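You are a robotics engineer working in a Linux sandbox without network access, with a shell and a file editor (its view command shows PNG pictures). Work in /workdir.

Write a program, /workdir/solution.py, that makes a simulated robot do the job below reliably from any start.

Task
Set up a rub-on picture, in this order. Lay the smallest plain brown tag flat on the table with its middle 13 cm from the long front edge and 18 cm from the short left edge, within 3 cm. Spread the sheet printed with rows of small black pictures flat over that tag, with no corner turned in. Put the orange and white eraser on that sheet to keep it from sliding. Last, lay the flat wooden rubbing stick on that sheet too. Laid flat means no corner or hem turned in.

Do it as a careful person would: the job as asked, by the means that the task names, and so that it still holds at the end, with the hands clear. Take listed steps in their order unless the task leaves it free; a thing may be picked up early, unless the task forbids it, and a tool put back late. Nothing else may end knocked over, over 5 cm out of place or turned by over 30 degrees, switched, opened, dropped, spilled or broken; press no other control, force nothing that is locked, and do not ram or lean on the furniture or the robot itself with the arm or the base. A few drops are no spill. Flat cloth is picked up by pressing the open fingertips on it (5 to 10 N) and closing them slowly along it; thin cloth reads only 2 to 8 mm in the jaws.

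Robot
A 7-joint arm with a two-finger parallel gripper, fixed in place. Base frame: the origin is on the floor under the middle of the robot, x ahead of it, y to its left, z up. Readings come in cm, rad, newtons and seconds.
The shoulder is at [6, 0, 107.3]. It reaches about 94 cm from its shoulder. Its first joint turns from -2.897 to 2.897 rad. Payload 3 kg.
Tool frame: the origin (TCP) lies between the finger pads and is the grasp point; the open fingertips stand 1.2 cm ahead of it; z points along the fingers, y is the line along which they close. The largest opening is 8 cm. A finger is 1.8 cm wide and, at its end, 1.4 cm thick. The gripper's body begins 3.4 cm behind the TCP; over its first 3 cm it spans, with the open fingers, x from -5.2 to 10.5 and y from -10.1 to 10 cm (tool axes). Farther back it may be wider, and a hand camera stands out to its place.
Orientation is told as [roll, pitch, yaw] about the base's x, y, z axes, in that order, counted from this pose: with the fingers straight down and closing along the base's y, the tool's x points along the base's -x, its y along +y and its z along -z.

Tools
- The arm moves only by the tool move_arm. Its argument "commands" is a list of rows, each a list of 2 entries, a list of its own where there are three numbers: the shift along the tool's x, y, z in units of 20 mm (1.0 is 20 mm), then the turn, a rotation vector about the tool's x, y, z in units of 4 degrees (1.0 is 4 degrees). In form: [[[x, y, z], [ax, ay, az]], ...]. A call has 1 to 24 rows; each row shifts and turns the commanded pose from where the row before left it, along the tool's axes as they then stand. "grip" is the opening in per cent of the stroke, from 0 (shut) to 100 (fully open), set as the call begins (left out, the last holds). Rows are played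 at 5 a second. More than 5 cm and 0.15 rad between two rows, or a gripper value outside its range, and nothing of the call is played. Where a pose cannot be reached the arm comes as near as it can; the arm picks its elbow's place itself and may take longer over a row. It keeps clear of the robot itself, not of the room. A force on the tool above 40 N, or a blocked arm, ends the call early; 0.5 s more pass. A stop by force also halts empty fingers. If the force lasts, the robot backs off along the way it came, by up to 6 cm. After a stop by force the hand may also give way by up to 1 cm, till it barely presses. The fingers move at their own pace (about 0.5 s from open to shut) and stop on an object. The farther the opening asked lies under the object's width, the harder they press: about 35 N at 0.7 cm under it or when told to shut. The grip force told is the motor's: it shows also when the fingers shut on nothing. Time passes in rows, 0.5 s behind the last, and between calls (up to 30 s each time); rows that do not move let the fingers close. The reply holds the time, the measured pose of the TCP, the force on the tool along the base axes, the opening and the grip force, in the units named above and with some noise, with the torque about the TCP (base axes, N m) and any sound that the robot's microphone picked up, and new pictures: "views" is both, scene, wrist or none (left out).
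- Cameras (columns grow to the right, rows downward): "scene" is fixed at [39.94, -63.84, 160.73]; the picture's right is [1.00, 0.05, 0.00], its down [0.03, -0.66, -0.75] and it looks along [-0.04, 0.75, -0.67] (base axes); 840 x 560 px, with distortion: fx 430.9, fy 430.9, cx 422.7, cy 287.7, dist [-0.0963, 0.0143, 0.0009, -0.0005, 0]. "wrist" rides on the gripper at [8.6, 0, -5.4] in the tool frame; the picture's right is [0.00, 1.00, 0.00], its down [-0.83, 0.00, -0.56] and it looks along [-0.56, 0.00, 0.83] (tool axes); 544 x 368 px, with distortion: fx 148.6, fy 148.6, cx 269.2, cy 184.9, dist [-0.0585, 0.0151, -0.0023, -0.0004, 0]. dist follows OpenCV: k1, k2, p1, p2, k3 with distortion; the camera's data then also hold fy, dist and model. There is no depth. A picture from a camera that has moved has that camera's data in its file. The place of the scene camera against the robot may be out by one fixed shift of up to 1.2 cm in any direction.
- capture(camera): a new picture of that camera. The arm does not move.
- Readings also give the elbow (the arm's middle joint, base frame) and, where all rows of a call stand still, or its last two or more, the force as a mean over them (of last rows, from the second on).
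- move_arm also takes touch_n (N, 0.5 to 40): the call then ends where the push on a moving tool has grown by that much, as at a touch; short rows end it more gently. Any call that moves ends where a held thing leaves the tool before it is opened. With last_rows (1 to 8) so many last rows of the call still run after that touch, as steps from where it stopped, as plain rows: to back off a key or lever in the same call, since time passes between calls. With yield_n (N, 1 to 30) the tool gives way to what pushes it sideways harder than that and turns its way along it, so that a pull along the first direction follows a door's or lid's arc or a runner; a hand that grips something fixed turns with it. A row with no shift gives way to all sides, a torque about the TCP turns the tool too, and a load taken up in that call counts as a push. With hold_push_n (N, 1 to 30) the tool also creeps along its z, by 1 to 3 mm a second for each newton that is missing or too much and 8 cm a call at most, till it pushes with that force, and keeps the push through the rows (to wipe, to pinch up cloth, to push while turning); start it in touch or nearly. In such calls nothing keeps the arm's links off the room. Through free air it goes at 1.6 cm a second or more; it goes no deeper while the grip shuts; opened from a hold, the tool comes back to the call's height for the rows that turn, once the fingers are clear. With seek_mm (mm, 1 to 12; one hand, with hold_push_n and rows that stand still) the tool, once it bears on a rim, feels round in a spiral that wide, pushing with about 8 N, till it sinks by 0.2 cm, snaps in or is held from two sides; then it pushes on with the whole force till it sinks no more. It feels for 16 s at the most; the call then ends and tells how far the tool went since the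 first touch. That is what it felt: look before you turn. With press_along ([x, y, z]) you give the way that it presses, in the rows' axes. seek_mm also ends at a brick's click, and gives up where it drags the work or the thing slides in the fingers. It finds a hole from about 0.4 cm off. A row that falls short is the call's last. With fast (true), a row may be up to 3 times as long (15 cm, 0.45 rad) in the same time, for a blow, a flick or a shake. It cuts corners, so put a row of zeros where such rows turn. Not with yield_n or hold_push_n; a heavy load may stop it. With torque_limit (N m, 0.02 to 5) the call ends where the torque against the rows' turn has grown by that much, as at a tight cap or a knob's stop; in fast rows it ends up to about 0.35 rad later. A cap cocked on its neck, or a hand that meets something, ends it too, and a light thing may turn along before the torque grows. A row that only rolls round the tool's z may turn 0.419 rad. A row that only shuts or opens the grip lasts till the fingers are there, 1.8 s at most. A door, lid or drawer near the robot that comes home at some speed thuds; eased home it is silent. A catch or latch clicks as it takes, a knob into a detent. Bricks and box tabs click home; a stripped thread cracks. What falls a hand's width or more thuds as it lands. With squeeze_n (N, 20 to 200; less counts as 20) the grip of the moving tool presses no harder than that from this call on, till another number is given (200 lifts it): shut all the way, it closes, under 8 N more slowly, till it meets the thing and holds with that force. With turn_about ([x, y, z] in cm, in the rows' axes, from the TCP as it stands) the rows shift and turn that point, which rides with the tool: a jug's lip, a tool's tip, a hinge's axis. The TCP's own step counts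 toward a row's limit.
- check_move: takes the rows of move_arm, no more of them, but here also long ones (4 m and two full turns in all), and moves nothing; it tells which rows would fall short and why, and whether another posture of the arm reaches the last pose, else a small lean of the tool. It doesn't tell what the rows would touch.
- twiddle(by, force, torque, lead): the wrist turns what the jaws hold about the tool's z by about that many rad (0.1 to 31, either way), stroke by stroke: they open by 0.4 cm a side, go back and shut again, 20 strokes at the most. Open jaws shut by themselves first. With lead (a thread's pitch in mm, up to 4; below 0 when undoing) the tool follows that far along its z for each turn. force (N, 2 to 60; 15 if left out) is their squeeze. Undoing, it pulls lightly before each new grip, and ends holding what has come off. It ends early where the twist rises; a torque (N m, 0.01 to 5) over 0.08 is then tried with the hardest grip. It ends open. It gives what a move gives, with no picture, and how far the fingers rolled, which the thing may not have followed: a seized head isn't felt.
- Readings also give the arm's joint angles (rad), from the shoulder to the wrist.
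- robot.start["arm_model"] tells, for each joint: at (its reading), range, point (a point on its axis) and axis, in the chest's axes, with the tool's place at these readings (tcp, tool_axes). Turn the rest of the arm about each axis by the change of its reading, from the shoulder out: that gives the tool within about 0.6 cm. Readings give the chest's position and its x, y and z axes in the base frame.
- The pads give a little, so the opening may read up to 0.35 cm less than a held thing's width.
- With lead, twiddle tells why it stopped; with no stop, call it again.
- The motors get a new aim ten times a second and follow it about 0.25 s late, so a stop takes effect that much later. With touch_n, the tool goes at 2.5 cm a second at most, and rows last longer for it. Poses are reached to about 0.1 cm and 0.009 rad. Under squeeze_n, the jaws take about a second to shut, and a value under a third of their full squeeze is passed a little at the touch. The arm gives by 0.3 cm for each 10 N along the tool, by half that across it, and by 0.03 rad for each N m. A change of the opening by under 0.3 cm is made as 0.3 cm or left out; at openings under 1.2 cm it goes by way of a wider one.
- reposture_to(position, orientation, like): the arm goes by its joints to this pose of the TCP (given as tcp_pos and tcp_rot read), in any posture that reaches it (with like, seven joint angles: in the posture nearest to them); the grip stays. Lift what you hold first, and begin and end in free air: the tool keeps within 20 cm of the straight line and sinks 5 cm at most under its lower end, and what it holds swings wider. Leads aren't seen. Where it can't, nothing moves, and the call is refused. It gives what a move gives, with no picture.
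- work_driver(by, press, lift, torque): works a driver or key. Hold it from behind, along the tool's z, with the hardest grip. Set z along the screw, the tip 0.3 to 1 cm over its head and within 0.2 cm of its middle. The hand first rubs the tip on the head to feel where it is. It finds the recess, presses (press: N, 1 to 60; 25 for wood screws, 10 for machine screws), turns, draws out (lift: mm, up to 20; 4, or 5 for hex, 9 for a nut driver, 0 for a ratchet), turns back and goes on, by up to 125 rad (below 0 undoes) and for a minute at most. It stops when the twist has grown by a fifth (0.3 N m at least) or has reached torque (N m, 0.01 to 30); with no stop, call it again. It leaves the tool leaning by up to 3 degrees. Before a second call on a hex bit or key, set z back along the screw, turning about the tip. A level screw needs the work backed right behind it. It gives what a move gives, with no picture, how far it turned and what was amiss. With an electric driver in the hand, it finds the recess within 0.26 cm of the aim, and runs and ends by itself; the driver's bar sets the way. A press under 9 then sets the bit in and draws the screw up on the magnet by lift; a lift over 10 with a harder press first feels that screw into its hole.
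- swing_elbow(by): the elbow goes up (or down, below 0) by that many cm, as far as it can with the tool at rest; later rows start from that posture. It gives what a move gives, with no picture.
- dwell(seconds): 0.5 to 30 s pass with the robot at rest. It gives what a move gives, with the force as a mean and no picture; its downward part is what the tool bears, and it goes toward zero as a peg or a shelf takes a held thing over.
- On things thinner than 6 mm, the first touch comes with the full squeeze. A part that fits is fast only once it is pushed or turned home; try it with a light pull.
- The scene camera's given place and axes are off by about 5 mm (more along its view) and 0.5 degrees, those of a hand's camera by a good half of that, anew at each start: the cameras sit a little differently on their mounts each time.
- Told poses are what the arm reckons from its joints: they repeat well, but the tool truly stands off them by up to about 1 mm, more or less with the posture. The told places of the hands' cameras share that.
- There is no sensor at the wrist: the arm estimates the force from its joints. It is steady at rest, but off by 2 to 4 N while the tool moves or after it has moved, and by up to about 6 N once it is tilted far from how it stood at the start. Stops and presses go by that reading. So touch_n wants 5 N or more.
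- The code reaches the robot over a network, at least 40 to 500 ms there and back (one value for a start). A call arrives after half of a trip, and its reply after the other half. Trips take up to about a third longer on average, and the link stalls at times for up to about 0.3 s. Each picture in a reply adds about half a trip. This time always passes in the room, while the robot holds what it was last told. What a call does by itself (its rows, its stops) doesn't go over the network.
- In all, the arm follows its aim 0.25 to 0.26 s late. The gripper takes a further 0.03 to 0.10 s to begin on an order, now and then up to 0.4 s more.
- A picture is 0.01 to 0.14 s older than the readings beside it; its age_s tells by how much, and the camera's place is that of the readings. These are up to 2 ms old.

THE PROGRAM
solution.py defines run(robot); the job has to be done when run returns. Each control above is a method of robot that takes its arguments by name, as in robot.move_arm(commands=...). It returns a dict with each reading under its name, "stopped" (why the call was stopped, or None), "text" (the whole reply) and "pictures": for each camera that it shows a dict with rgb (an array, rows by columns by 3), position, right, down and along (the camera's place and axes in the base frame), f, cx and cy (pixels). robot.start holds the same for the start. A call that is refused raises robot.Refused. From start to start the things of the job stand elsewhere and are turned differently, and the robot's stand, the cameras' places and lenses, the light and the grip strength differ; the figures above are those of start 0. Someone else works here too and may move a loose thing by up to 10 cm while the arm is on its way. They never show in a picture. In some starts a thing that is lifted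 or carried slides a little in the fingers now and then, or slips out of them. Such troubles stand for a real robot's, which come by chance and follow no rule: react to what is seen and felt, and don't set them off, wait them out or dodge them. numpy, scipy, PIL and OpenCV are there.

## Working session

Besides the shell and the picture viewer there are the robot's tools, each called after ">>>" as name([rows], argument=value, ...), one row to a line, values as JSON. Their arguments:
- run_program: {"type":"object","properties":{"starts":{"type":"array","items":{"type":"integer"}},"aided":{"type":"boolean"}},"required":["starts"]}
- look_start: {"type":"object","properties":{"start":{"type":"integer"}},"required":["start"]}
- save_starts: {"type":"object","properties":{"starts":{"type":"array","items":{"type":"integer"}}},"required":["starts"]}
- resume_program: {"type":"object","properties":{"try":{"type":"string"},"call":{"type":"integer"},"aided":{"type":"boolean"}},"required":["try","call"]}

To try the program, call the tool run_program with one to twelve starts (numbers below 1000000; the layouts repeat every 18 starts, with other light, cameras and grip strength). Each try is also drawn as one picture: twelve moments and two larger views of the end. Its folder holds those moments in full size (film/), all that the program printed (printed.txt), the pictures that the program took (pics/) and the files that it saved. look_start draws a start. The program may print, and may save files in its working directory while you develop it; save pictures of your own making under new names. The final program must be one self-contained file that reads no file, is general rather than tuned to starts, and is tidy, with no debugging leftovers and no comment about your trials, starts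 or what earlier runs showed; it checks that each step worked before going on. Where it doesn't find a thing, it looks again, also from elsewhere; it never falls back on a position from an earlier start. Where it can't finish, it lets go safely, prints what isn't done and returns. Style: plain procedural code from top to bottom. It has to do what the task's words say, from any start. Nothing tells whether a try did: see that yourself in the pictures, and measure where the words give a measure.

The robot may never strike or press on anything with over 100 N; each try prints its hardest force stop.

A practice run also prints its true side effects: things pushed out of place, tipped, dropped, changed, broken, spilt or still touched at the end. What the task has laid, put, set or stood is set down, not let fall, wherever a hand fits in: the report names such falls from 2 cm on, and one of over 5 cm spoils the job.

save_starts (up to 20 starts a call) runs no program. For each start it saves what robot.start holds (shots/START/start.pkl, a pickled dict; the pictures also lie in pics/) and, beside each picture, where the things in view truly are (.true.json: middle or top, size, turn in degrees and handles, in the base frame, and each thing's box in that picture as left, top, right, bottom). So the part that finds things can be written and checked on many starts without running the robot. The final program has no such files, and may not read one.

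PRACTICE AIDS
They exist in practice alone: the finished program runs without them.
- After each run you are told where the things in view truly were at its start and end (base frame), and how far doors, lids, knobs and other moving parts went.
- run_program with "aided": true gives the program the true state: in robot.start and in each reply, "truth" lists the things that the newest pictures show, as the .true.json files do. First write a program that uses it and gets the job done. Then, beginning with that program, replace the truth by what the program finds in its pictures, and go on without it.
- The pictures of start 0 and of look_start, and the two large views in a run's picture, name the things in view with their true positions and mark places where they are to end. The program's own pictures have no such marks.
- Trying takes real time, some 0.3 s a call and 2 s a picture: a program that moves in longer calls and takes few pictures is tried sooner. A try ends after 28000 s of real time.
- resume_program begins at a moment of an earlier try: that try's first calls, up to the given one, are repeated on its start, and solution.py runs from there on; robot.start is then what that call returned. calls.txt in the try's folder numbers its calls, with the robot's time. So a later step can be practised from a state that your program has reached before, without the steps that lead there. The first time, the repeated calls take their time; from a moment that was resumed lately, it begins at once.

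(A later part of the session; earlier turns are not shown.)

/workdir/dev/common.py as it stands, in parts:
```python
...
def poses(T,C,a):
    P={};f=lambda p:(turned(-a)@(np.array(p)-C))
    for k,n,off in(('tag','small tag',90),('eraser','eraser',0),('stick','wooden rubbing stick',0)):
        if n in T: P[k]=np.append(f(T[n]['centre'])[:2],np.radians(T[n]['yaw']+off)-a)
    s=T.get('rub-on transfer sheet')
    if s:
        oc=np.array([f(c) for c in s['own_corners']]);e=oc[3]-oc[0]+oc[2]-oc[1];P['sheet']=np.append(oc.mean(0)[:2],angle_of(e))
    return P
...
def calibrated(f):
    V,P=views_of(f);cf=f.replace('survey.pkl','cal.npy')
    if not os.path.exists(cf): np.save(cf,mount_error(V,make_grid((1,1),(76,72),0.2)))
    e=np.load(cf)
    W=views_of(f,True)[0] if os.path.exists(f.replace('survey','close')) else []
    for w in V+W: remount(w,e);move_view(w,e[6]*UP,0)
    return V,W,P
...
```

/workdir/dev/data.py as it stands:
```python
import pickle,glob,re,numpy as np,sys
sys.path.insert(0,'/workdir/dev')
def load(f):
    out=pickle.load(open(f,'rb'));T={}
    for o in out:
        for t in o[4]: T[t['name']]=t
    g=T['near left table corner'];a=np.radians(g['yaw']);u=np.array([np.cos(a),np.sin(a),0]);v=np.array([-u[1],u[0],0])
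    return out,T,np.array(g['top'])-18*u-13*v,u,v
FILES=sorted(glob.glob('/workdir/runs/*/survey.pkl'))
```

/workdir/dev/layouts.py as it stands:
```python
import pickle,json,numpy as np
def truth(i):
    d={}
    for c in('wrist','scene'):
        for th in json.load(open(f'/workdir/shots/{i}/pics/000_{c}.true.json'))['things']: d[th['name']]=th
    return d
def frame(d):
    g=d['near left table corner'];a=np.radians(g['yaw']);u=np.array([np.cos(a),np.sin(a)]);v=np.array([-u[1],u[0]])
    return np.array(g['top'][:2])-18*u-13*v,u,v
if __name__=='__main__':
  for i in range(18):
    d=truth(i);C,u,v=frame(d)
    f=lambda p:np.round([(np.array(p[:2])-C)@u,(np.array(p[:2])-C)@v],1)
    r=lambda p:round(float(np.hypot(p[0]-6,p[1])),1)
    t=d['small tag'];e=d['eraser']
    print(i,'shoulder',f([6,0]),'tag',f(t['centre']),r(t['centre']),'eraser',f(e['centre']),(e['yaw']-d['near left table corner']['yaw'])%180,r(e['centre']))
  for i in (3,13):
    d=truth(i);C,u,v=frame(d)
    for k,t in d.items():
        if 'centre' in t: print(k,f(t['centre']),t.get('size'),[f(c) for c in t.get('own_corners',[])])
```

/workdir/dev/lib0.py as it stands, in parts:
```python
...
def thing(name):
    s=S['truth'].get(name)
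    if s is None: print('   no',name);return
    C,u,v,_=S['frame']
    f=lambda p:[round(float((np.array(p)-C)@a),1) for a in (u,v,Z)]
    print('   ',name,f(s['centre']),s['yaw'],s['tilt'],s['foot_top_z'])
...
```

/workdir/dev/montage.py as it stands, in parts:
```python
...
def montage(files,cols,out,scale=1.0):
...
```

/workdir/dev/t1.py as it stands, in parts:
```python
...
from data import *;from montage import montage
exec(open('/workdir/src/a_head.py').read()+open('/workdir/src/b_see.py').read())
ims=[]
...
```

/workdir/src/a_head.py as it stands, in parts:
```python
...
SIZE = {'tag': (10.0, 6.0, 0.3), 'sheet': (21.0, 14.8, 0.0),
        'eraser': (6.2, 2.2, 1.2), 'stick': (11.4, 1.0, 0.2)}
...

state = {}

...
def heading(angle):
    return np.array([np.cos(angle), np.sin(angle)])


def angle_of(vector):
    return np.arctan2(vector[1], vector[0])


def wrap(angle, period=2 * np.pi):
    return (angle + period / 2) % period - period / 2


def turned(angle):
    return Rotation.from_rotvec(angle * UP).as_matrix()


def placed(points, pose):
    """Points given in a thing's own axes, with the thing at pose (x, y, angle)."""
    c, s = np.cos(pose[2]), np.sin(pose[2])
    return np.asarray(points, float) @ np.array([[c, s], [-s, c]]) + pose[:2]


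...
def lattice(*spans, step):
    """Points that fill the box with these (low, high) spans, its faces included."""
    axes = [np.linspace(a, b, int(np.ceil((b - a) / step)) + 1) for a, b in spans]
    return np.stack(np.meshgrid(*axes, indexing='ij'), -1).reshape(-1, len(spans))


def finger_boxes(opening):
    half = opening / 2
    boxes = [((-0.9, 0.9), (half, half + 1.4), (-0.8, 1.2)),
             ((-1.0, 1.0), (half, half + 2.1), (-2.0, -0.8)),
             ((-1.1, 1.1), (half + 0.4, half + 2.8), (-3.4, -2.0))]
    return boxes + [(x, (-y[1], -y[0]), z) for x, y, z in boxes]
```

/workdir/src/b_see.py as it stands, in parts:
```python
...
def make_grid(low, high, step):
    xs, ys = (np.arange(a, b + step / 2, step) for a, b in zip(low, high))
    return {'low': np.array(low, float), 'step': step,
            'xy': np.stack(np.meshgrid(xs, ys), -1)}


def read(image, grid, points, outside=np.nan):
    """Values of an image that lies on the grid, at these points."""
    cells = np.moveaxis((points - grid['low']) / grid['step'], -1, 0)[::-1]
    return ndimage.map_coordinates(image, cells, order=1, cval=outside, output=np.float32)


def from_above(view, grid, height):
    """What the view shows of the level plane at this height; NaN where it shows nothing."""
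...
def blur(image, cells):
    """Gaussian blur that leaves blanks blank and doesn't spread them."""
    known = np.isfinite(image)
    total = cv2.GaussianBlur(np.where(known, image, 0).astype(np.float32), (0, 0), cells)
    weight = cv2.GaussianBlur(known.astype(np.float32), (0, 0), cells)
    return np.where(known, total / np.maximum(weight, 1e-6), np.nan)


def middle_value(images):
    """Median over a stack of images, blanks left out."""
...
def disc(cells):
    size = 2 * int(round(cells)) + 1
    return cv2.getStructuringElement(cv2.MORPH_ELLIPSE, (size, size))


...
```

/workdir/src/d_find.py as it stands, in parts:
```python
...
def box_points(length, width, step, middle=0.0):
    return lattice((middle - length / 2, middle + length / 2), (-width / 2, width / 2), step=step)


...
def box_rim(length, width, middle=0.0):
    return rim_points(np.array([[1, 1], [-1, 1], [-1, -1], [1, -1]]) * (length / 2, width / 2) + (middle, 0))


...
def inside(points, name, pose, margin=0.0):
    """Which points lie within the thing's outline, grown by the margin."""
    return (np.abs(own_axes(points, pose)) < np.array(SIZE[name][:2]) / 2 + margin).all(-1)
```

```bash
cd /workdir; cat > src/e_map.py <<'E'

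# ---------------------------------------------------------------- what else is on the table

def looks_wooden(image):
    light, red, yellow = np.moveaxis(image, -1, 0)
    return (red > -0.1) & (red < 0.22) & (red + yellow > -0.17) & (light > -0.8)


def map_table(views, grid):
    """Where things cover the table, and how high they may stand there at most.

    Space is empty wherever some view sees through it to the bare top or to a wide flat thing."""
    images = np.array([blur(from_above(view, grid, 0.0), 0.6) for view in views])
    usual = middle_value(images)
    on_table = (grid['xy'] > 0.5).all(-1)
    bare = looks_wooden(usual) & on_table
    covered = cv2.morphologyEx(np.uint8(~bare & on_table), cv2.MORPH_OPEN, disc(1))
    agrees = (np.abs(images - usual) < (0.45, 0.08, 0.1)).all(-1)
    steady = agrees.sum(0) >= np.maximum(0.6 * np.isfinite(images[..., 0]).sum(0), 2)
    steady = cv2.morphologyEx(np.uint8(steady), cv2.MORPH_CLOSE, disc(2))
    flat = cv2.morphologyEx(covered & steady, cv2.MORPH_OPEN, disc(3.5 / grid['step'])) > 0
    clear = [np.float32(cv2.erode(np.uint8(bare & looks_wooden(image) | flat & agree), disc(1)))
             for image, agree in zip(images, agrees)]
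    height = np.zeros(bare.shape, np.float32)
    solid = covered > 0
    for level in np.arange(0.5, 20, 0.5):
        for view, passable in zip(views, clear):
            camera = view['position']
            behind = camera[:2] + (grid['xy'][solid] - camera[:2]) * camera[2] / (camera[2] - level)
            solid[solid] = read(passable, grid, behind, 0.0) < 0.99
        height[solid] = level
    return covered > 0, np.where(covered > 0, height + 0.4, 0)

E
cat > dev/t10.py <<'E'
exec(open('/workdir/dev/common.py').read())
ims=[]
for f in FILES[4:]:
    V,W,P=calibrated(f);t=time.time()
    g=make_grid((-2,-2),(80,80),0.4)
    cov,H=map_table(V,g)
    im=cv2.applyColorMap(np.uint8(np.clip(H/16,0,1)*255)[::-1].copy(),cv2.COLORMAP_TURBO);im[~cov[::-1]]=0
    ims.append(im)
    m=(np.linalg.norm(g['xy']-(6.4,36),axis=-1)<6)
    print(f[-22:-11],round(time.time()-t,1),'mister',H[m].max(),[ (round(float((H[m]>h).sum()*.16/np.pi)**.5,1),g['xy'][m&(H>h)].mean(0).round(1).tolist()) for h in(3,6,9,12) if (H[m]>h).any()],'sponge',H[np.linalg.norm(g['xy']-(34,49.5),axis=-1)<4].max())
montage(ims,4,'/workdir/dev/m.png',1.8)
E
python dev/t10.py
```

```text
010_start19 0.3 mister 15.4 [(2.9, [5.0, 36.6]), (2.6, [5.7, 36.4]), (2.3, [6.2, 36.2]), (1.9, [6.5, 36.2])] sponge 6.9
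010_start21 0.3 mister 15.9 [(2.6, [5.5, 36.5]), (2.4, [5.9, 36.3]), (2.3, [6.1, 36.2]), (2.0, [6.3, 36.1])] sponge 6.9
010_start22 0.3 mister 15.9 [(2.3, [6.1, 36.2]), (2.3, [6.2, 36.2]), (2.2, [6.2, 36.1]), (1.9, [6.4, 35.9])] sponge 6.4
010_start26 0.3 mister 15.9 [(2.6, [5.5, 36.5]), (2.4, [5.9, 36.3]), (2.3, [6.1, 36.2]), (1.8, [6.3, 36.1])] sponge 7.4
010_start30 0.3 mister 16.4 [(2.4, [6.2, 36.1]), (2.4, [6.2, 36.1]), (2.3, [6.3, 36.1]), (1.9, [6.5, 36.0])] sponge 6.4
010_start32 0.3 mister 16.9 [(2.5, [6.0, 36.2]), (2.4, [6.1, 36.2]), (2.3, [6.2, 36.1]), (2.0, [6.4, 35.9])] sponge 6.9
010_start33 0.3 mister 14.9 [(2.4, [5.9, 36.4]), (2.3, [6.1, 36.3]), (2.3, [6.2, 36.2]), (1.8, [6.5, 36.1])] sponge 6.9
010_start34 0.3 mister 15.9 [(2.6, [5.4, 36.6]), (2.4, [5.9, 36.4]), (2.2, [6.1, 36.2]), (1.9, [6.4, 36.1])] sponge 6.9
```

View /workdir/dev/m.png

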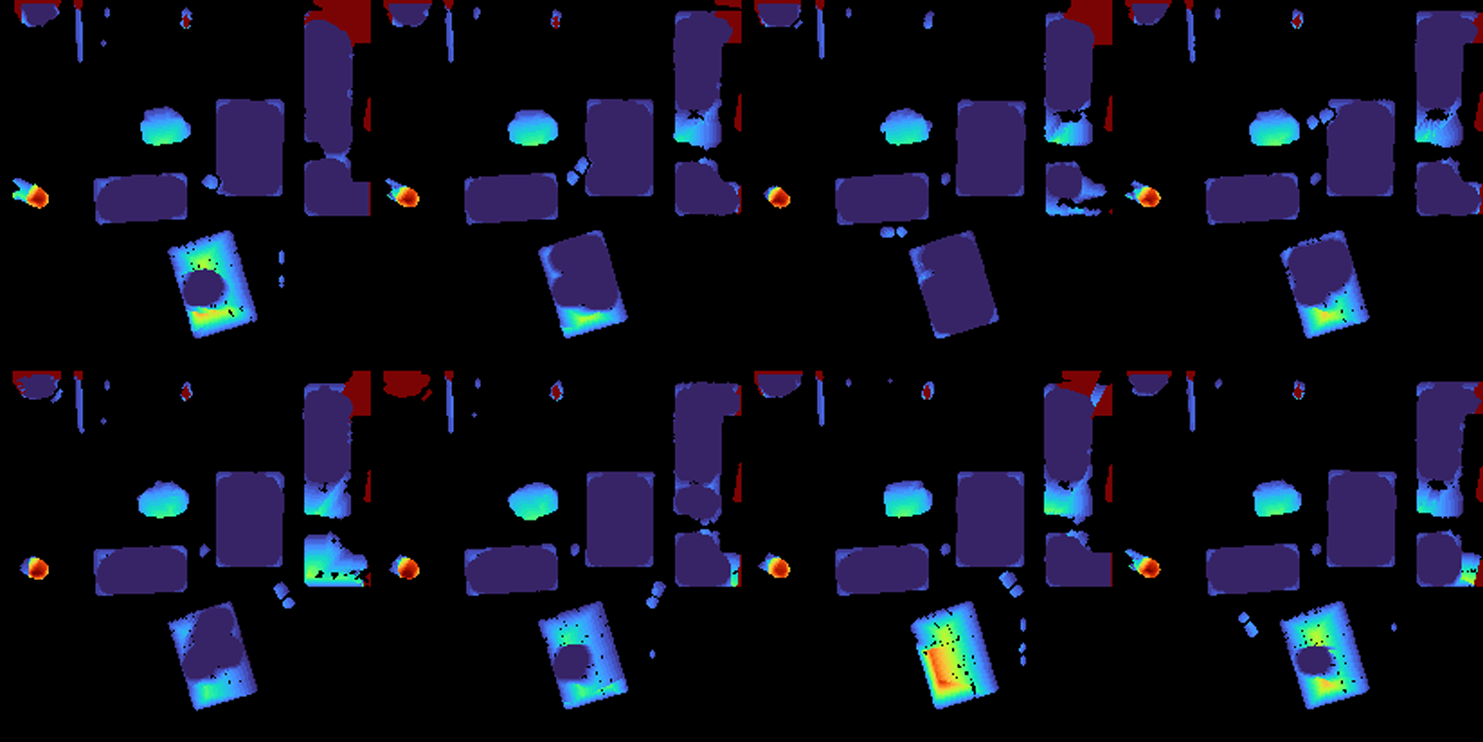

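```bash
cd /workdir; cat > src/e_map.py <<'E'

# ---------------------------------------------------------------- what else is on the table

def looks_wooden(image):
    light, red, yellow = np.moveaxis(image, -1, 0)
    return (red > -0.1) & (red < 0.22) & (red + yellow > -0.17) & (light > -0.8)


def map_table(views, grid):
    """How high things stand on the table: 0 where it is bare.

    Space is empty wherever some view sees through it to the bare top or to a wide flat thing.
    What is left stands well above a low thing, so it counts in full only round the places where
    every view finds the top hidden."""
    images = np.array([blur(from_above(view, grid, 0.0), 0.6) for view in views])
    usual = middle_value(images)
    on_table = (grid['xy'] > 0.5).all(-1) & np.isfinite(usual[..., 0])
    bare = looks_wooden(usual) & on_table
    covered = cv2.morphologyEx(np.uint8(~bare & on_table), cv2.MORPH_OPEN, disc(1))
    seen = np.isfinite(images[..., 0]) & on_table
    agrees = (np.abs(images - usual) < (0.45, 0.08, 0.1)).all(-1)
    steady = np.uint8(agrees.sum(0) >= np.maximum(0.6 * seen.sum(0), 2))
    steady = cv2.morphologyEx(steady, cv2.MORPH_CLOSE, disc(2))
    flat = cv2.morphologyEx(covered & steady, cv2.MORPH_OPEN, disc(3.5 / grid['step'])) > 0
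    clear = np.float32([cv2.erode(np.uint8(bare & looks_wooden(image) | flat & agree), disc(1))
                        for image, agree in zip(images, agrees)])
    differs = np.where(seen, np.float32(~agrees), np.nan)
    hull = np.zeros(bare.shape, np.float32)
    solid, tall = covered > 0, np.zeros(bare.shape, np.uint8)
    for level in np.arange(0.5, 20, 0.5):
        behind = [camera[:2] + (grid['xy'][solid] - camera[:2]) * camera[2] / (camera[2] - level)
                  for camera in (view['position'] for view in views)]
        if level >= 7:
            hidden = np.array([read(image, grid, points) for image, points in zip(differs, behind)])
            tall[solid] |= (hidden > 0.5).sum(0) >= np.maximum(0.75 * np.isfinite(hidden).sum(0), 3)
        solid[solid] = np.max([read(image, grid, points, 0.0) for image, points in zip(clear, behind)], 0) < 0.99
        hull[solid] = level
    tall = cv2.dilate(cv2.morphologyEx(tall, cv2.MORPH_OPEN, disc(1)), disc(1.5 / grid['step'])) > 0
    return np.where(tall, hull, np.clip(hull - 1.5, 0.3, 3.3)) * covered

E
cat > dev/t10.py <<'E'
exec(open('/workdir/dev/common.py').read())
ims=[]
for f in FILES:
    V,W,P=calibrated(f);t=time.time()
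    g=make_grid((-2,-2),(80,80),0.4)
    H=map_table(V,g)
    im=cv2.applyColorMap(np.uint8(np.clip(H/16,0,1)*255)[::-1].copy(),cv2.COLORMAP_TURBO);im[H[::-1]==0]=0
    ims.append(im)
    m=(np.linalg.norm(g['xy']-(6.4,36),axis=-1)<6)
    print(f[-22:-11],round(time.time()-t,1),'mister',H[m].max(),[ (round(float((H[m]>h).sum()*.16/np.pi)**.5,1),g['xy'][m&(H>h)].mean(0).round(1).tolist()) for h in(3,6,9,12) if (H[m]>h).any()],'sponge',H[np.linalg.norm(g['xy']-(34,49.5),axis=-1)<4].max())
montage(ims,4,'/workdir/dev/m.png',1.6)
E
python dev/t10.py
```

```text
009_start11 0.2 mister 16.0 [(2.4, [5.9, 36.1]), (2.4, [6.0, 36.1]), (2.3, [6.2, 35.9]), (1.7, [6.2, 35.8])] sponge 3.3
009_start13 0.2 mister 15.5 [(2.8, [5.2, 36.4]), (2.4, [6.1, 36.3]), (2.3, [6.2, 36.1]), (1.7, [6.6, 36.2])] sponge 3.3
/009_start5 0.2 mister 15.5 [(2.4, [5.9, 37.0]), (2.4, [5.9, 37.0]), (2.3, [6.0, 36.8]), (1.8, [6.3, 36.8])] sponge 3.3
/009_start7 0.2 mister 14.5 [(2.5, [5.7, 36.3]), (2.3, [6.0, 36.2]), (2.2, [6.2, 36.1]), (1.6, [6.5, 36.0])] sponge 3.3
010_start19 0.2 mister 15.0 [(2.8, [5.3, 36.5]), (2.4, [6.1, 36.3]), (2.3, [6.3, 36.1]), (1.8, [6.5, 36.2])] sponge 3.3
010_start21 0.2 mister 15.5 [(2.5, [5.7, 36.4]), (2.4, [6.0, 36.3]), (2.3, [6.1, 36.2]), (1.8, [6.3, 36.1])] sponge 3.3
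010_start22 0.2 mister 15.5 [(2.3, [6.1, 36.2]), (2.3, [6.2, 36.2]), (2.2, [6.3, 36.1]), (1.8, [6.4, 36.0])] sponge 3.3
010_start26 0.2 mister 15.5 [(2.5, [5.6, 36.4]), (2.3, [6.0, 36.3]), (2.3, [6.1, 36.2]), (1.7, [6.4, 36.1])] sponge 3.3
010_start30 0.2 mister 16.0 [(2.4, [6.2, 36.1]), (2.4, [6.3, 36.1]), (2.3, [6.4, 36.0]), (1.8, [6.5, 36.0])] sponge 3.3
010_start32 0.2 mister 16.5 [(2.4, [6.0, 36.2]), (2.4, [6.1, 36.2]), (2.3, [6.2, 36.0]), (1.9, [6.4, 35.9])] sponge 3.3
010_start33 0.2 mister 14.5 [(2.4, [5.9, 36.4]), (2.3, [6.1, 36.3]), (2.2, [6.2, 36.2]), (1.7, [6.5, 36.1])] sponge 3.3
010_start34 0.2 mister 15.5 [(2.5, [5.6, 36.4]), (2.3, [6.0, 36.3]), (2.2, [6.1, 36.2]), (1.8, [6.5, 36.1])] sponge 3.3
```

View /workdir/dev/m.png

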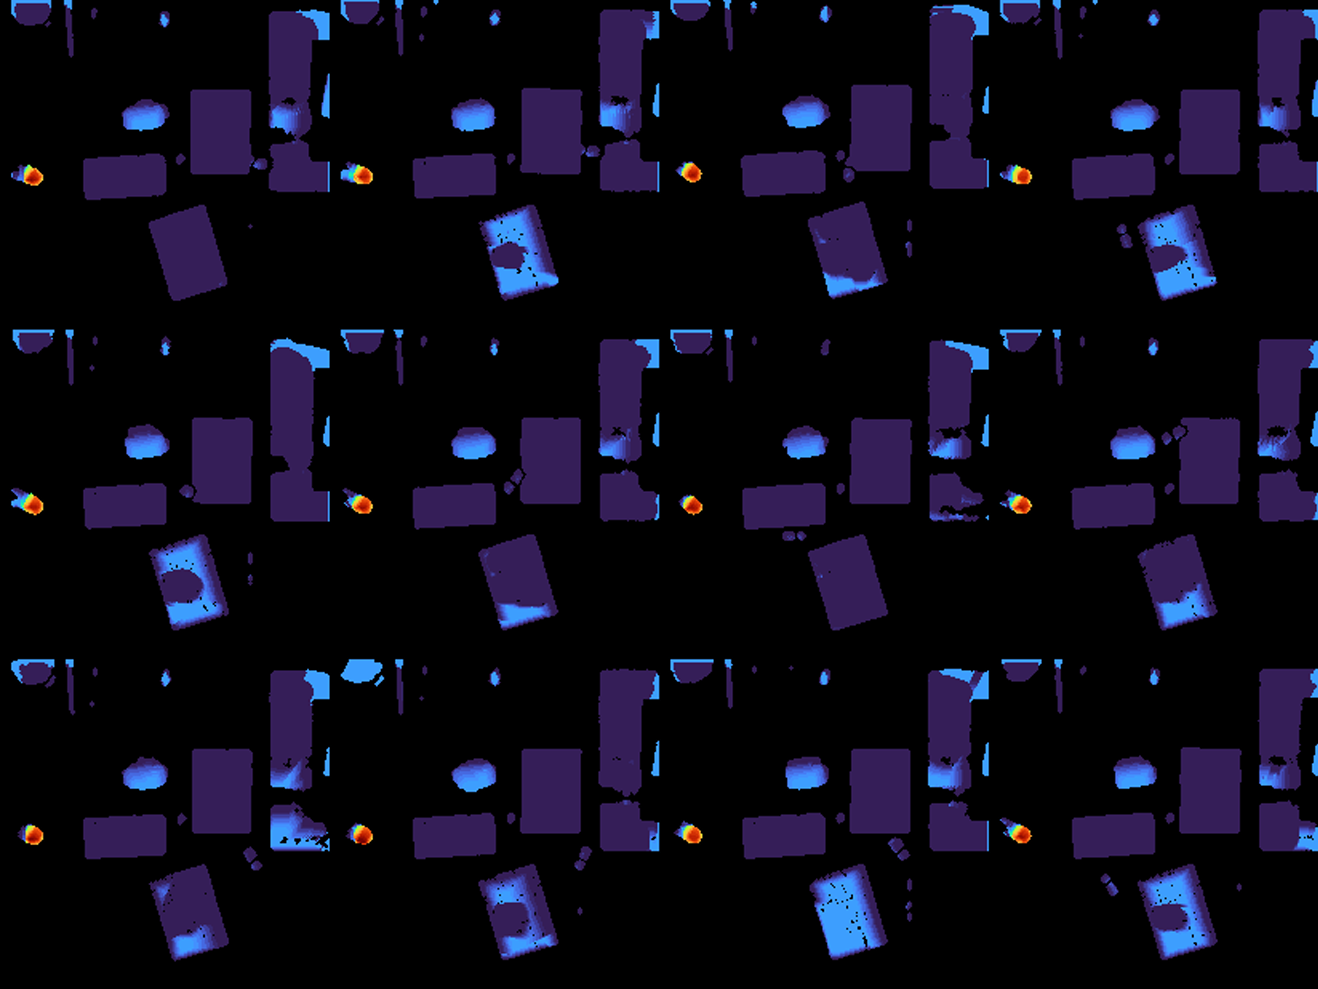

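```bash
cd /workdir; cat > src/f_arm.py <<'E'

# ---------------------------------------------------------------- the arm's shape and reach

def bearing(positions):
    offset = positions[..., :2] - state['shoulder'][:2]
    return np.arctan2(offset[..., 1], offset[..., 0])


def attitude(yaw, tilt=0.0, toward=0.0):
    """The hand turned by yaw, its fingers then tilted from straight down toward a direction."""
    lean = np.cross(-UP, np.append(heading(toward), 0)) * tilt
    return Rotation.from_rotvec(lean).as_matrix() @ turned(yaw) @ FINGERS_DOWN


def yaw_and_lean(positions, rotation):
    """The hand's yaw, counted the way its last joint gets there, and its lean as a rotation vector."""
    axis = np.cross(-UP, rotation[:, 2])
    size = np.linalg.norm(axis)
    lean = axis / max(size, 1e-9) * np.arctan2(size, -rotation[2, 2])
    upright = Rotation.from_rotvec(-lean).as_matrix() @ rotation
    middle = bearing(positions) + YAW_MIDDLE
    return middle + wrap(angle_of(-upright[:, 0]) - middle), lean


def wrist_of(positions, rotation):
    """Where the wrist is, from the shoulder, with the arm stretched toward these tool places."""
    fingers = rotation[:, 2]
    flange = positions - WRIST_BEHIND * fingers - state['shoulder']
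    outward = flange - (flange @ fingers)[..., None] * fingers
    return flange - WRIST_ASIDE * outward / np.linalg.norm(outward, axis=-1, keepdims=True)


def spare_reach(positions, rotation):
    return ARM_LENGTH - np.linalg.norm(wrist_of(positions, rotation), axis=-1)


def body_points():
    ring = 5.0 * heading(np.arange(20) * np.pi / 10).T
    return np.vstack([lattice(*box, step=2.0) for box in BODY_BOXES]
                     + [np.column_stack([ring, np.full(len(ring), -back)]) for back in (11, 14, 17)])


def finger_points(opening):
    return np.vstack([lattice(*box, step=2.0) for box in finger_boxes(opening)])


def fingertip(rotation, opening):
    """The middle of the fingers' lowest points, from the TCP."""
    points = finger_points(opening) @ rotation.T
    return points[points[:, 2] < points[:, 2].min() + 0.1].mean(0)


def occupied(leave_out):
    """Heights on the map, with the things of the job drawn in where they lie now."""
    heights = state['heights'].copy()
    for name, thing in state['things'].items():
        if name not in leave_out:
            cells = inside(state['grid']['xy'], name, thing['pose'], 0.1)
            heights[cells] = np.maximum(heights[cells], thing['base'] + max(SIZE[name][2], 0.05))
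    return heights


def free_space(name, base):
    """For each level, how far each cell is from whatever stands higher than the base."""
    heights = occupied([name])
    heights[heights < base + 0.7] = -1
    return np.array([cv2.distanceTransform(np.uint8(heights + 0.6 < level), cv2.DIST_L2, 5)
                     for level in np.arange(0, state['travel'], LEVEL)]) * state['grid']['step']


def room(space, positions, rotation, points):
    """How much room the hand's points and the forearm have at these places; -1 out of reach."""
    positions = np.atleast_2d(positions)
    wrist = wrist_of(positions, rotation)
    ball = lattice((-1, 1), (-1, 1), (-1, 0), step=1.0)
    ball = WRIST_RADIUS * ball / np.maximum(np.linalg.norm(ball, axis=1, keepdims=True), 1)
    parts = [positions[:, None] + points @ rotation.T]
    parts += [(state['shoulder'] + share * wrist)[:, None] + ball for share in (1.0, 0.92, 0.84)]
    grid = state['grid']
    cells = (np.float32(np.concatenate(parts, 1)) - np.float32([*grid['low'], 0])) / np.float32([grid['step']] * 2 + [LEVEL])
    column, row, level = (np.clip(cells[..., k] + 0.5, 0, size - 1).astype(np.int16)
                          for k, size in enumerate(space.shape[::-1]))
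    yaw = yaw_and_lean(positions, rotation)[0] - bearing(positions)
    reached = (spare_reach(positions, rotation) > 0) & (np.abs(yaw - YAW_MIDDLE) < YAW_SPAN)
    return np.where(reached, np.minimum(space[level, row, column].min(1), 20), -1)


def above(position, rotation, height):
    """The place this much higher, drawn in toward the robot as far as the reach asks."""
    point = position + height * UP
    inward = -np.append(heading(bearing(position)), 0)
    for _ in range(3):
        point = point + inward * max(0.1 - spare_reach(point, rotation), 0)
    return point


def way_up(position, rotation):
    """Places from just over this one up to the height at which the hand travels."""
    rise = max(state['travel'] - position[2], 0.1)
    return np.array([above(position, rotation, h) for h in np.linspace(0, rise, int(rise / 2.5) + 2)[1:]])

E
cat > src/g_plan.py <<'E'

# ---------------------------------------------------------------- planning

def make_hold(spot, rotation, opening, cost):
    """A way to put the fingertips on a spot, told in the thing's own axes."""
    return {'offset': np.append(spot, 0) - fingertip(rotation, opening), 'rotation': rotation,
            'opening': opening, 'cost': cost, 'points': np.vstack([finger_points(opening), body_points()])}


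def hand_at(hold, pose, base):
    turn = turned(pose[2])
    return np.append(pose[:2], base) + turn @ hold['offset'], turn @ hold['rotation']


def stays_off_table(hold):
    return (body_points() @ hold['rotation'].T)[:, 2].min() + hold['offset'][2] > 1.3


def room_to_reach(space, hold, pose, base):
    """The least room on the way down to the thing."""
    position, rotation = hand_at(hold, pose, base)
    at_thing = room(space, position, rotation, hold['points'])[0]
    if at_thing < LEAST_ROOM:
        return at_thing
    return min(at_thing, room(space, way_up(position, rotation), rotation, hold['points']).min())


def tightness(spare):
    return 2.0 * np.maximum(3.0 - spare, 0)


def grips(name):
    """Ways to take the thing across its width, the more natural ones at a lower cost."""
    holds = [make_hold((along, 0), attitude(yaw, np.radians(tilt)), GRIP[name]['opening'],
                       abs(tilt) / 8 + 0.6 * abs(along))
             for along in GRIP[name]['along'] for yaw in (0, np.pi) for tilt in range(-36, 37, 9)]
    return [hold for hold in holds if stays_off_table(hold)]


def usable_grips(name, pose, base, space, covered, holds):
    """The grips that the hand can get to, as (cost, grip), best first.

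    A fingertip that lands on something else may ride over a thin thing's edge."""
    found = []
    for hold in holds:
        spare = room_to_reach(space, hold, pose, base)
        if spare >= LEAST_ROOM:
            position, rotation = hand_at(hold, pose, base)
            tips = box_points(2.2, hold['opening'] + 3.2, 0.5)
            landing = placed(tips[np.abs(tips[:, 1]) > SIZE[name][1] / 2 + 0.5],
                             np.append((position + fingertip(rotation, hold['opening']))[:2], pose[2]))
            on_something = base < 0.5 and read(covered, state['grid'], landing, 0.0).max() > 0.5
            found.append((hold['cost'] + tightness(spare) + on_something * GRIP[name]['fuss'], hold))
    return sorted(found, key=lambda entry: entry[0])


def route_grid(start):
    """A grid of 1 cm over the mapped table that has the start on a cell."""
    grid = make_grid(np.mod(start[:2], 1), np.array(MAPPED[1]) - 8, 1.0)
    return grid, grid['xy'].reshape(-1, 2)


def cheapest_ways(cost, grid, end):
    """From every cell: the cost of the cheapest way to the end, and the next cell on it."""
    index = np.arange(len(cost)).reshape(grid['xy'].shape[:2])
    pairs = [(index[:, :-1], index[:, 1:], 1), (index[:-1], index[1:], 1),
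             (index[:-1, :-1], index[1:, 1:], 2 ** 0.5), (index[:-1, 1:], index[1:, :-1], 2 ** 0.5)]
    first, second = (np.concatenate([pair[k].ravel() for pair in pairs]) for k in (0, 1))
    weight = np.concatenate([(cost[a] + cost[b]).ravel() * length / 2 for a, b, length in pairs])
    open_ = np.isfinite(weight)
    graph = sparse.csr_matrix((weight[open_], (first[open_], second[open_])), shape=(len(cost),) * 2)
    return csgraph.dijkstra(graph, directed=False, indices=nearest_cell(grid, end), return_predecessors=True)


def nearest_cell(grid, point):
    return int(np.argmin(np.linalg.norm(grid['xy'] - point[:2], axis=-1)))


def follow(next_cell, cells, cell, end):
    """The smoothed way from a cell to the end, as points."""
    way = [cell]
    for _ in range(len(cells)):
        if next_cell[way[-1]] < 0:
            break
        way.append(next_cell[way[-1]])
    points = ndimage.gaussian_filter1d(cells[way], 1.2, axis=0, mode='nearest')
    return np.vstack([cells[cell], points[1:-1], end[:2]])


def carry_way(name, hold, start, base, target, space):
    """Poses (x, y, angle, height) of the held thing from start to target, or None.

    It goes just clear of what it lay on, turns where there is room, and goes on low."""
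    length, width, _ = SIZE[name]
    underside = box_points(length, width, 1.5)
    load = (np.column_stack([underside, np.zeros(len(underside))]) - hold['offset']) @ hold['rotation']
    points = np.vstack([finger_points(width), body_points(), load])
    grid, cells = route_grid(start)
    turn = wrap(target[2] - start[2])

    def spare(angle, height, which):
        offset, rotation = hand_at(hold, np.array([0, 0, angle]), height)
        return room(space, np.column_stack([cells[which], np.zeros(len(cells[which]))]) + offset, rotation, points)

    def ways(angle, height, end):
        left = spare(angle, height, slice(None))
        cost = np.where(left >= LEAST_ROOM, 1 + tightness(left), np.inf)
        cost[nearest_cell(grid, end)] = 1
        return cheapest_ways(cost, grid, end)

    to_end, onward = ways(target[2], CARRY_LOW, target)
    for height in sorted({max(base + 1.0, level) for level in (CARRY_LOW, CARRY_HIGH)}):
        from_start, back = ways(start[2], height, start)
        total = 1.1 * from_start + to_end
        best = np.argsort(total)[:min(400, np.isfinite(total).sum())]
        if len(best) == 0:
            continue
        least = np.min([spare(start[2] + share * turn, height, best)
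                        for share in np.linspace(0, 1, int(abs(turn) / 0.15) + 2)], axis=0)
        total = np.where(least >= LEAST_ROOM, total[best] + 3 * tightness(least), np.inf)
        if np.isfinite(total).any():
            cell = best[np.argmin(total)]
            return ([(*xy, start[2], height) for xy in follow(back, cells, cell, start)[::-1]]
                    + [(*cells[cell], target[2], height)]
                    + [(*xy, target[2], CARRY_LOW) for xy in follow(onward, cells, cell, target)])
    return None


def plan_carry(name, targets):
    """How to take the thing to the first of the target poses that it can get to, or None."""
    pose, base = state['things'][name]['pose'], state['things'][name]['base']
    space = free_space(name, 0.0)
    covered = np.float32(occupied([name]) > 0.1)
    options = usable_grips(name, pose, base, free_space(name, base), covered, grips(name))
    searches = 0
    for target in targets:
        for cost, hold in options:
            released = make_hold((0, 0), hold['rotation'], SIZE[name][1] + RELEASE, 0)['points']
            if searches < 8 and room_to_reach(space, dict(hold, points=released), target, 0.0) >= LEAST_ROOM:
                searches += 1
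                way = carry_way(name, hold, pose, base, target, space)
                if way is not None:
                    return {'hold': hold, 'way': np.array(way), 'cost': cost}
    return None


def slide_way(name, start, end, leave_out):
    """Poses of a thing that slides from start to end, as clear of other things as it can be."""
    heights = occupied([name, *leave_out])
    step = state['grid']['step']
    covered = np.float32((heights > 0) | (state['grid']['xy'] < 0).any(-1))
    covered = covered + cv2.GaussianBlur(covered, (0, 0), 0.8 / step)
    from_tall = cv2.distanceTransform(np.uint8(heights < 4), cv2.DIST_L2, 5) * step
    grid, cells = route_grid(start)
    turn = wrap(end[2] - start[2])
    to_go = np.linalg.norm(cells - end[:2], axis=1)
    angles = end[2] - turn * np.minimum(to_go / max(np.linalg.norm(end[:2] - start[:2]), 1), 1)
    outline = box_rim(*SIZE[name][:2])[::2] @ (1, 1j) * np.exp(1j * angles)[:, None]
    outline = cells[:, None] + np.stack([outline.real, outline.imag], -1)
    cost = (1 + 2 * read(covered, state['grid'], outline, 2.0).sum(1)
            + np.maximum(12 - read(from_tall, state['grid'], cells), 0))
    way = follow(cheapest_ways(cost, grid, end)[1], cells, nearest_cell(grid, start), end)
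    return np.column_stack([way, np.linspace(start[2], start[2] + turn, len(way))])


def room_along(space, hold, way, base):
    return np.array([room(space, *hand_at(hold, pose, base), hold['points'])[0] for pose in way])


def plan_drag(target):
    """How to draw the tag with shut fingertips toward a place where it is easy to grip, or None."""
    pose = state['things']['tag']['pose']
    top = SIZE['tag'][2]
    space, covered = free_space('tag', 0.0), np.float32(occupied(['tag']) > 0.1)
    way = slide_way('tag', pose, np.append(target[:2], pose[2]), [])
    holds = [hold for hold in grips('tag') if hold['cost'] < EASY_GRIP - 1]
    for count in range(4, len(way), 2):
        options = usable_grips('tag', way[count], 0.0, space, covered, holds)
        if options and options[0][0] < EASY_GRIP - 1:
            way = way[:count + 2]
            break
    shifts = np.column_stack([way[:, :2] - pose[:2], np.zeros(len(way))])
    best, most = None, -np.inf
    for tilt in range(0, 43, 7):
        for yaw in np.radians(np.arange(0, 360, 15)):
            rotation = attitude(yaw, np.radians(tilt), bearing(pose) - pose[2])
            middle = make_hold((0, 0), rotation, 0.0, tilt / 10)
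            for spot in lattice((-3.4, 2.0), (-1.4, 1.4), step=1.8) if stays_off_table(middle) else []:
                hold = dict(middle, offset=middle['offset'] + np.append(spot, 0))
                position, tool = hand_at(hold, pose, top)
                spare = room(space, position + shifts, tool, hold['points'])
                count = int(np.argmax(np.append(spare, -1) < LEAST_ROOM))
                if count < 3:
                    continue
                worth = count - hold['cost'] - 0.3 * np.linalg.norm(spot) - tightness(spare[:count].min())
                if worth > most and all(room_to_reach(space, hold, way[k], top) >= LEAST_ROOM for k in (0, count - 1)):
                    best, most = {'hold': hold, 'way': way[:count]}, worth
    return best

E
python - <<'E'
s=open('/workdir/src/a_head.py').read()
a=s.index("UP = np");b=s.index("state = {}")
s=s[:a]+'''# The likeness from which a match counts as the thing.
SURE = {'tag': 0.75, 'sheet': 0.8, 'eraser': 0.45, 'stick': 0.55}

# Opening on the way down, places along the thing to grip it at, how far the fingertips come off
# the surface before they shut, and how much it matters that they land on the bare table.
GRIP = {'tag': {'opening': 8.0, 'along': (-3.5, -2.0, -0.3, 1.5), 'lift': 0.1, 'fuss': 10},
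        'eraser': {'opening': 4.4, 'along': (-1.2, 0.0, 1.2), 'lift': 0.35, 'fuss': 1},
        'stick': {'opening': 3.6, 'along': (-1.5, 0.0, 1.5), 'lift': 0.05, 'fuss': 3}}
EASY_GRIP = 7.0
RELEASE = 1.6
CARRY_LOW, CARRY_HIGH = 1.4, 4.2

# The arm: usable length from shoulder to wrist, the wrist's place from the TCP, and the yaws
# (from the direction in which the arm points) that its last joint allows.
ARM_LENGTH, WRIST_BEHIND, WRIST_ASIDE, WRIST_RADIUS = 70.6, 20.7, 8.8, 6.5
YAW_MIDDLE, YAW_SPAN = np.radians(45), np.radians(147)

# The hand in tool axes: its camera, and boxes round its body and what stands out from it.
CAMERA = np.array([8.6, 0.0, -5.4])
BODY_BOXES = [((-2.0, 2.0), (-10.1, 10.1), (-5.4, -3.4)), ((-2.8, 2.8), (-10.1, 10.1), (-11.0, -7.0)),
              ((-5.2, -3.2), (-1.7, 1.7), (-8.2, -4.4)), ((4.0, 6.0), (-1.0, 1.0), (-10.0, -7.0)),
              ((7.2, 10.6), (-1.6, 1.6), (-8.4, -4.6)), ((-3.0, 3.0), (-9.0, -5.0), (-15.0, -11.0))]
LEAST_ROOM = 1.0

# The part of the table's plane that is mapped, and the spacing of the map's levels.
MAPPED = ((-4.0, -4.0), (84.0, 80.0))
LEVEL = 0.5

UP = np.array([0.0, 0.0, 1.0])
FINGERS_DOWN = np.diag([-1.0, 1.0, -1.0])

'''+s[b:]
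open('/workdir/src/a_head.py','w').write(s)
E
cat > dev/t11.py <<'E'
exec(open('/workdir/dev/common.py').read())
import layouts
np.set_printoptions(precision=1,suppress=True,linewidth=220)
def setup_map(f):
    V,W,P=calibrated(f);g=make_grid(*MAPPED,.4);H=map_table(V,g)
    for k in P: H[inside(g['xy'],k,P[k],1.0)]=0
    m=np.linalg.norm(g['xy']-P['stick'][:2],axis=-1)<6;H[m]=3
    state.update(grid=g,heights=H,travel=23)
def setup(i):
    d=layouts.truth(i);C,u,v=layouts.frame(d);a=angle_of(u);P=poses(d,np.append(C,90),a)
    state['shoulder']=turned(-a)@(np.array([6,0,107.3])-np.append(C,90))
    state['things']={k:{'pose':P[k],'base':3. if k=='stick' else 0.} for k in P}
def hs(h,pose):
    p,R=hand_at(h,pose,0);y,l=yaw_and_lean(p,R);return 'off %s yaw %.0f tilt %.0f'%(h['offset'][:2],np.degrees(y),np.degrees(np.linalg.norm(l)))
def tag_sim():
    s=''
    for k in range(4):
        t=time.time();pose=state['things']['tag']['pose'];T=np.array([18,13,0.])
        pl=plan_carry('tag',[T])
        if pl is None or pl['cost']>EASY_GRIP:
            dr=plan_drag(T)
            if dr is not None:
                s+=' | drag(%s) %s -> %s %.1fs'%(pl and round(pl['cost'],1),hs(dr['hold'],pose),dr['way'][-1][:2],time.time()-t);state['things']['tag']['pose']=dr['way'][-1];continue
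        if pl is None: return s+' FAIL'
        w=pl['way'];k=np.argmax(w[:,2]==w[-1,2])
        return s+' | grip c%.1f %s h%.1f turn at %s n%d %.1fs'%(pl['cost'],hs(pl['hold'],pose),w[0,3],w[k,:2],len(w),time.time()-t)
    return s+' FAIL'
if __name__=='__main__':
  setup_map(FILES[5])
  for i in range(18):
    setup(i);print(i,state['things']['tag']['pose'][:2],tag_sim(),flush=True)
    for n,x in(('eraser',20.6),('stick',14.7)):
        pose=state['things'][n]['pose'];pl=plan_carry(n,[np.array([x,13,a]) for a in sorted((np.pi/2,-np.pi/2),key=lambda a:abs(wrap(a-pose[2])))])
        if pl is None: print('     ',n,'FAIL')
        elif n=='eraser' or i<2: w=pl['way'];print('     ',n,'c%.1f'%pl['cost'],hs(pl['hold'],pose),w[0,3],w[np.argmax(w[:,2]==w[-1,2]),:2],len(w))
        state['things'][n]['pose']=np.array([x,13,np.pi/2])
E
python dev/t11.py
```

```text
0 [10.2 26.6]  | grip c5.2 off [-3.5  0. ] yaw 270 tilt 0 h1.4 turn at [11.2 20.6] n17 0.9s
      eraser c1.9 off [1.2 0. ] yaw 62 tilt 0 1.4 [56.3 30.8] 41
      stick c0.0 off [0. 0.] yaw 0 tilt 0 4.0 [51. 20.] 60
1 [15.6 45.4]  | grip c0.2 off [-0.3  0. ] yaw 270 tilt 0 h1.4 turn at [15.6 45.4] n36 0.7s
      eraser c1.0 off [ 0. -0.] yaw 153 tilt 0 1.4 [45.3 39.2] 30
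      stick c0.0 off [0. 0.] yaw 0 tilt 0 4.0 [51. 20.] 60
2 [ 9.7 26.2]  | grip c4.6 off [-3.  0.] yaw 270 tilt 18 h1.4 turn at [ 9.7 21.2] n16 0.7s
      eraser c0.0 off [0. 0.] yaw 50 tilt 0 1.4 [45.6 35.1] 29
3 [16.8 52.5]  | grip c4.6 off [-1.7  0. ] yaw 270 tilt 27 h1.4 turn at [21.8 24.5] n43 0.6s
      eraser c1.0 off [0. 0.] yaw 229 tilt 0 1.4 [43.8 42.1] 33
4 [15.2 43.8]  | drag(None) off [-2.1 -1.5] yaw 180 tilt 7 -> [14.2 30.8] 1.1s | grip c1.6 off [-2.  0.] yaw 270 tilt 0 h1.4 turn at [18.2 24.8] n21 0.8s
      eraser c1.0 off [ 0. -0.] yaw 176 tilt 0 1.4 [31.1 28.5] 19
5 [15.6 49.3]  | grip c5.6 off [-0.  0.] yaw 270 tilt 27 h1.4 turn at [21.6 26.3] n42 0.7s
      eraser c0.7 off [-1.2  0. ] yaw 82 tilt 0 1.4 [45.2 36.4] 29
6 [13.9 33.6]  | drag(15.2) off [-1.6 -1.4] yaw 120 tilt 0 -> [13.9 28.6] 1.3s | grip c0.2 off [-0.3  0. ] yaw 270 tilt 0 h1.4 turn at [17.9 24.6] n19 0.6s
      eraser c1.0 off [0. 0.] yaw 241 tilt 0 1.4 [56.5 36.4] 40
7 [16.1 50. ]  | grip c4.0 off [-0.  0.] yaw 270 tilt 27 h1.4 turn at [22.1 28. ] n41 0.6s
      eraser c0.0 off [0. 0.] yaw 109 tilt 0 1.4 [31.9 20.8] 15
8 [14.6 29.7]  | grip c1.2 off [-2.  0.] yaw 270 tilt 0 h1.4 turn at [17.6 23.7] n20 0.7s
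      eraser FAIL
9 [14.  48.5]  | grip c0.2 off [-0.3  0. ] yaw 270 tilt 0 h1.4 turn at [15.  47.5] n38 0.6s
      eraser c1.0 off [0. 0.] yaw 278 tilt 0 1.4 [44.8 43.5] 34
10 [16.3 24.9]  | grip c0.2 off [-0.3  0. ] yaw 270 tilt 0 h1.4 turn at [16.3 22.9] n15 0.6s
      eraser c0.0 off [0. 0.] yaw 116 tilt 0 1.4 [26.6 24.9] 16
11 [14.5 46.5]  | drag(None) off [-2.2 -1.5] yaw 150 tilt 21 -> [13.5 31.5] 1.4s | grip c2.1 off [-3.5  0. ] yaw 270 tilt 0 h1.4 turn at [18.5 23.5] n22 0.8s
      eraser c0.7 off [-1.2  0. ] yaw 166 tilt 0 1.4 [61.6 39.6] 45
12 [14.9 39. ]  | drag(None) off [-2.1 -1.9] yaw 135 tilt 14 -> [13.9 30. ] 0.9s | grip c1.2 off [-2.  0.] yaw 270 tilt 0 h1.4 turn at [17.9 24. ] n20 0.7s
      eraser c0.0 off [ 0. -0.] yaw 115 tilt 0 1.4 [57.6 31.3] 43
13 [ 9.8 27. ]  | grip c5.5 off [-3.2  0. ] yaw 270 tilt 27 h1.4 turn at [ 9.8 21. ] n17 0.6s
      eraser c1.4 off [0. 0.] yaw 174 tilt 0 1.4 [62.1 42.3] 45
14 [13.1 42.5]  | drag(None) off [-2.2 -1.6] yaw 150 tilt 21 -> [14.1 31.5] 1.0s | grip c2.1 off [-3.5  0. ] yaw 270 tilt 0 h1.4 turn at [18.1 23.5] n21 0.7s
      eraser c1.8 off [-1.2  0. ] yaw 243 tilt 0 1.4 [57.9 31.3] 43
15 [16.1 48.4]  | grip c1.3 off [0.4 0. ] yaw 270 tilt 9 h1.4 turn at [19.1 45.4] n38 0.6s
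      eraser c0.0 off [ 0. -0.] yaw 121 tilt 0 1.4 [57.5 32.8] 41
16 [14.6 56. ]  | drag(None) off [-2.7 -2.5] yaw 300 tilt 35 -> [14.6 51. ] 0.8s | grip c6.6 off [-1.7  0. ] yaw 270 tilt 27 h1.4 turn at [17.6 21. ] n45 0.5s
      eraser c0.0 off [0. 0.] yaw 120 tilt 0 1.4 [28.2 23.3] 14
17 [13.5 42.6]  | drag(None) off [-2.2 -1.6] yaw 150 tilt 21 -> [13.5 31.6] 0.9s | grip c2.1 off [-3.5  0. ] yaw 270 tilt 0 h1.4 turn at [18.5 23.6] n22 0.7s
      eraser c0.7 off [-1.2  0. ] yaw 146 tilt 0 1.4 [55.  32.9] 38
```

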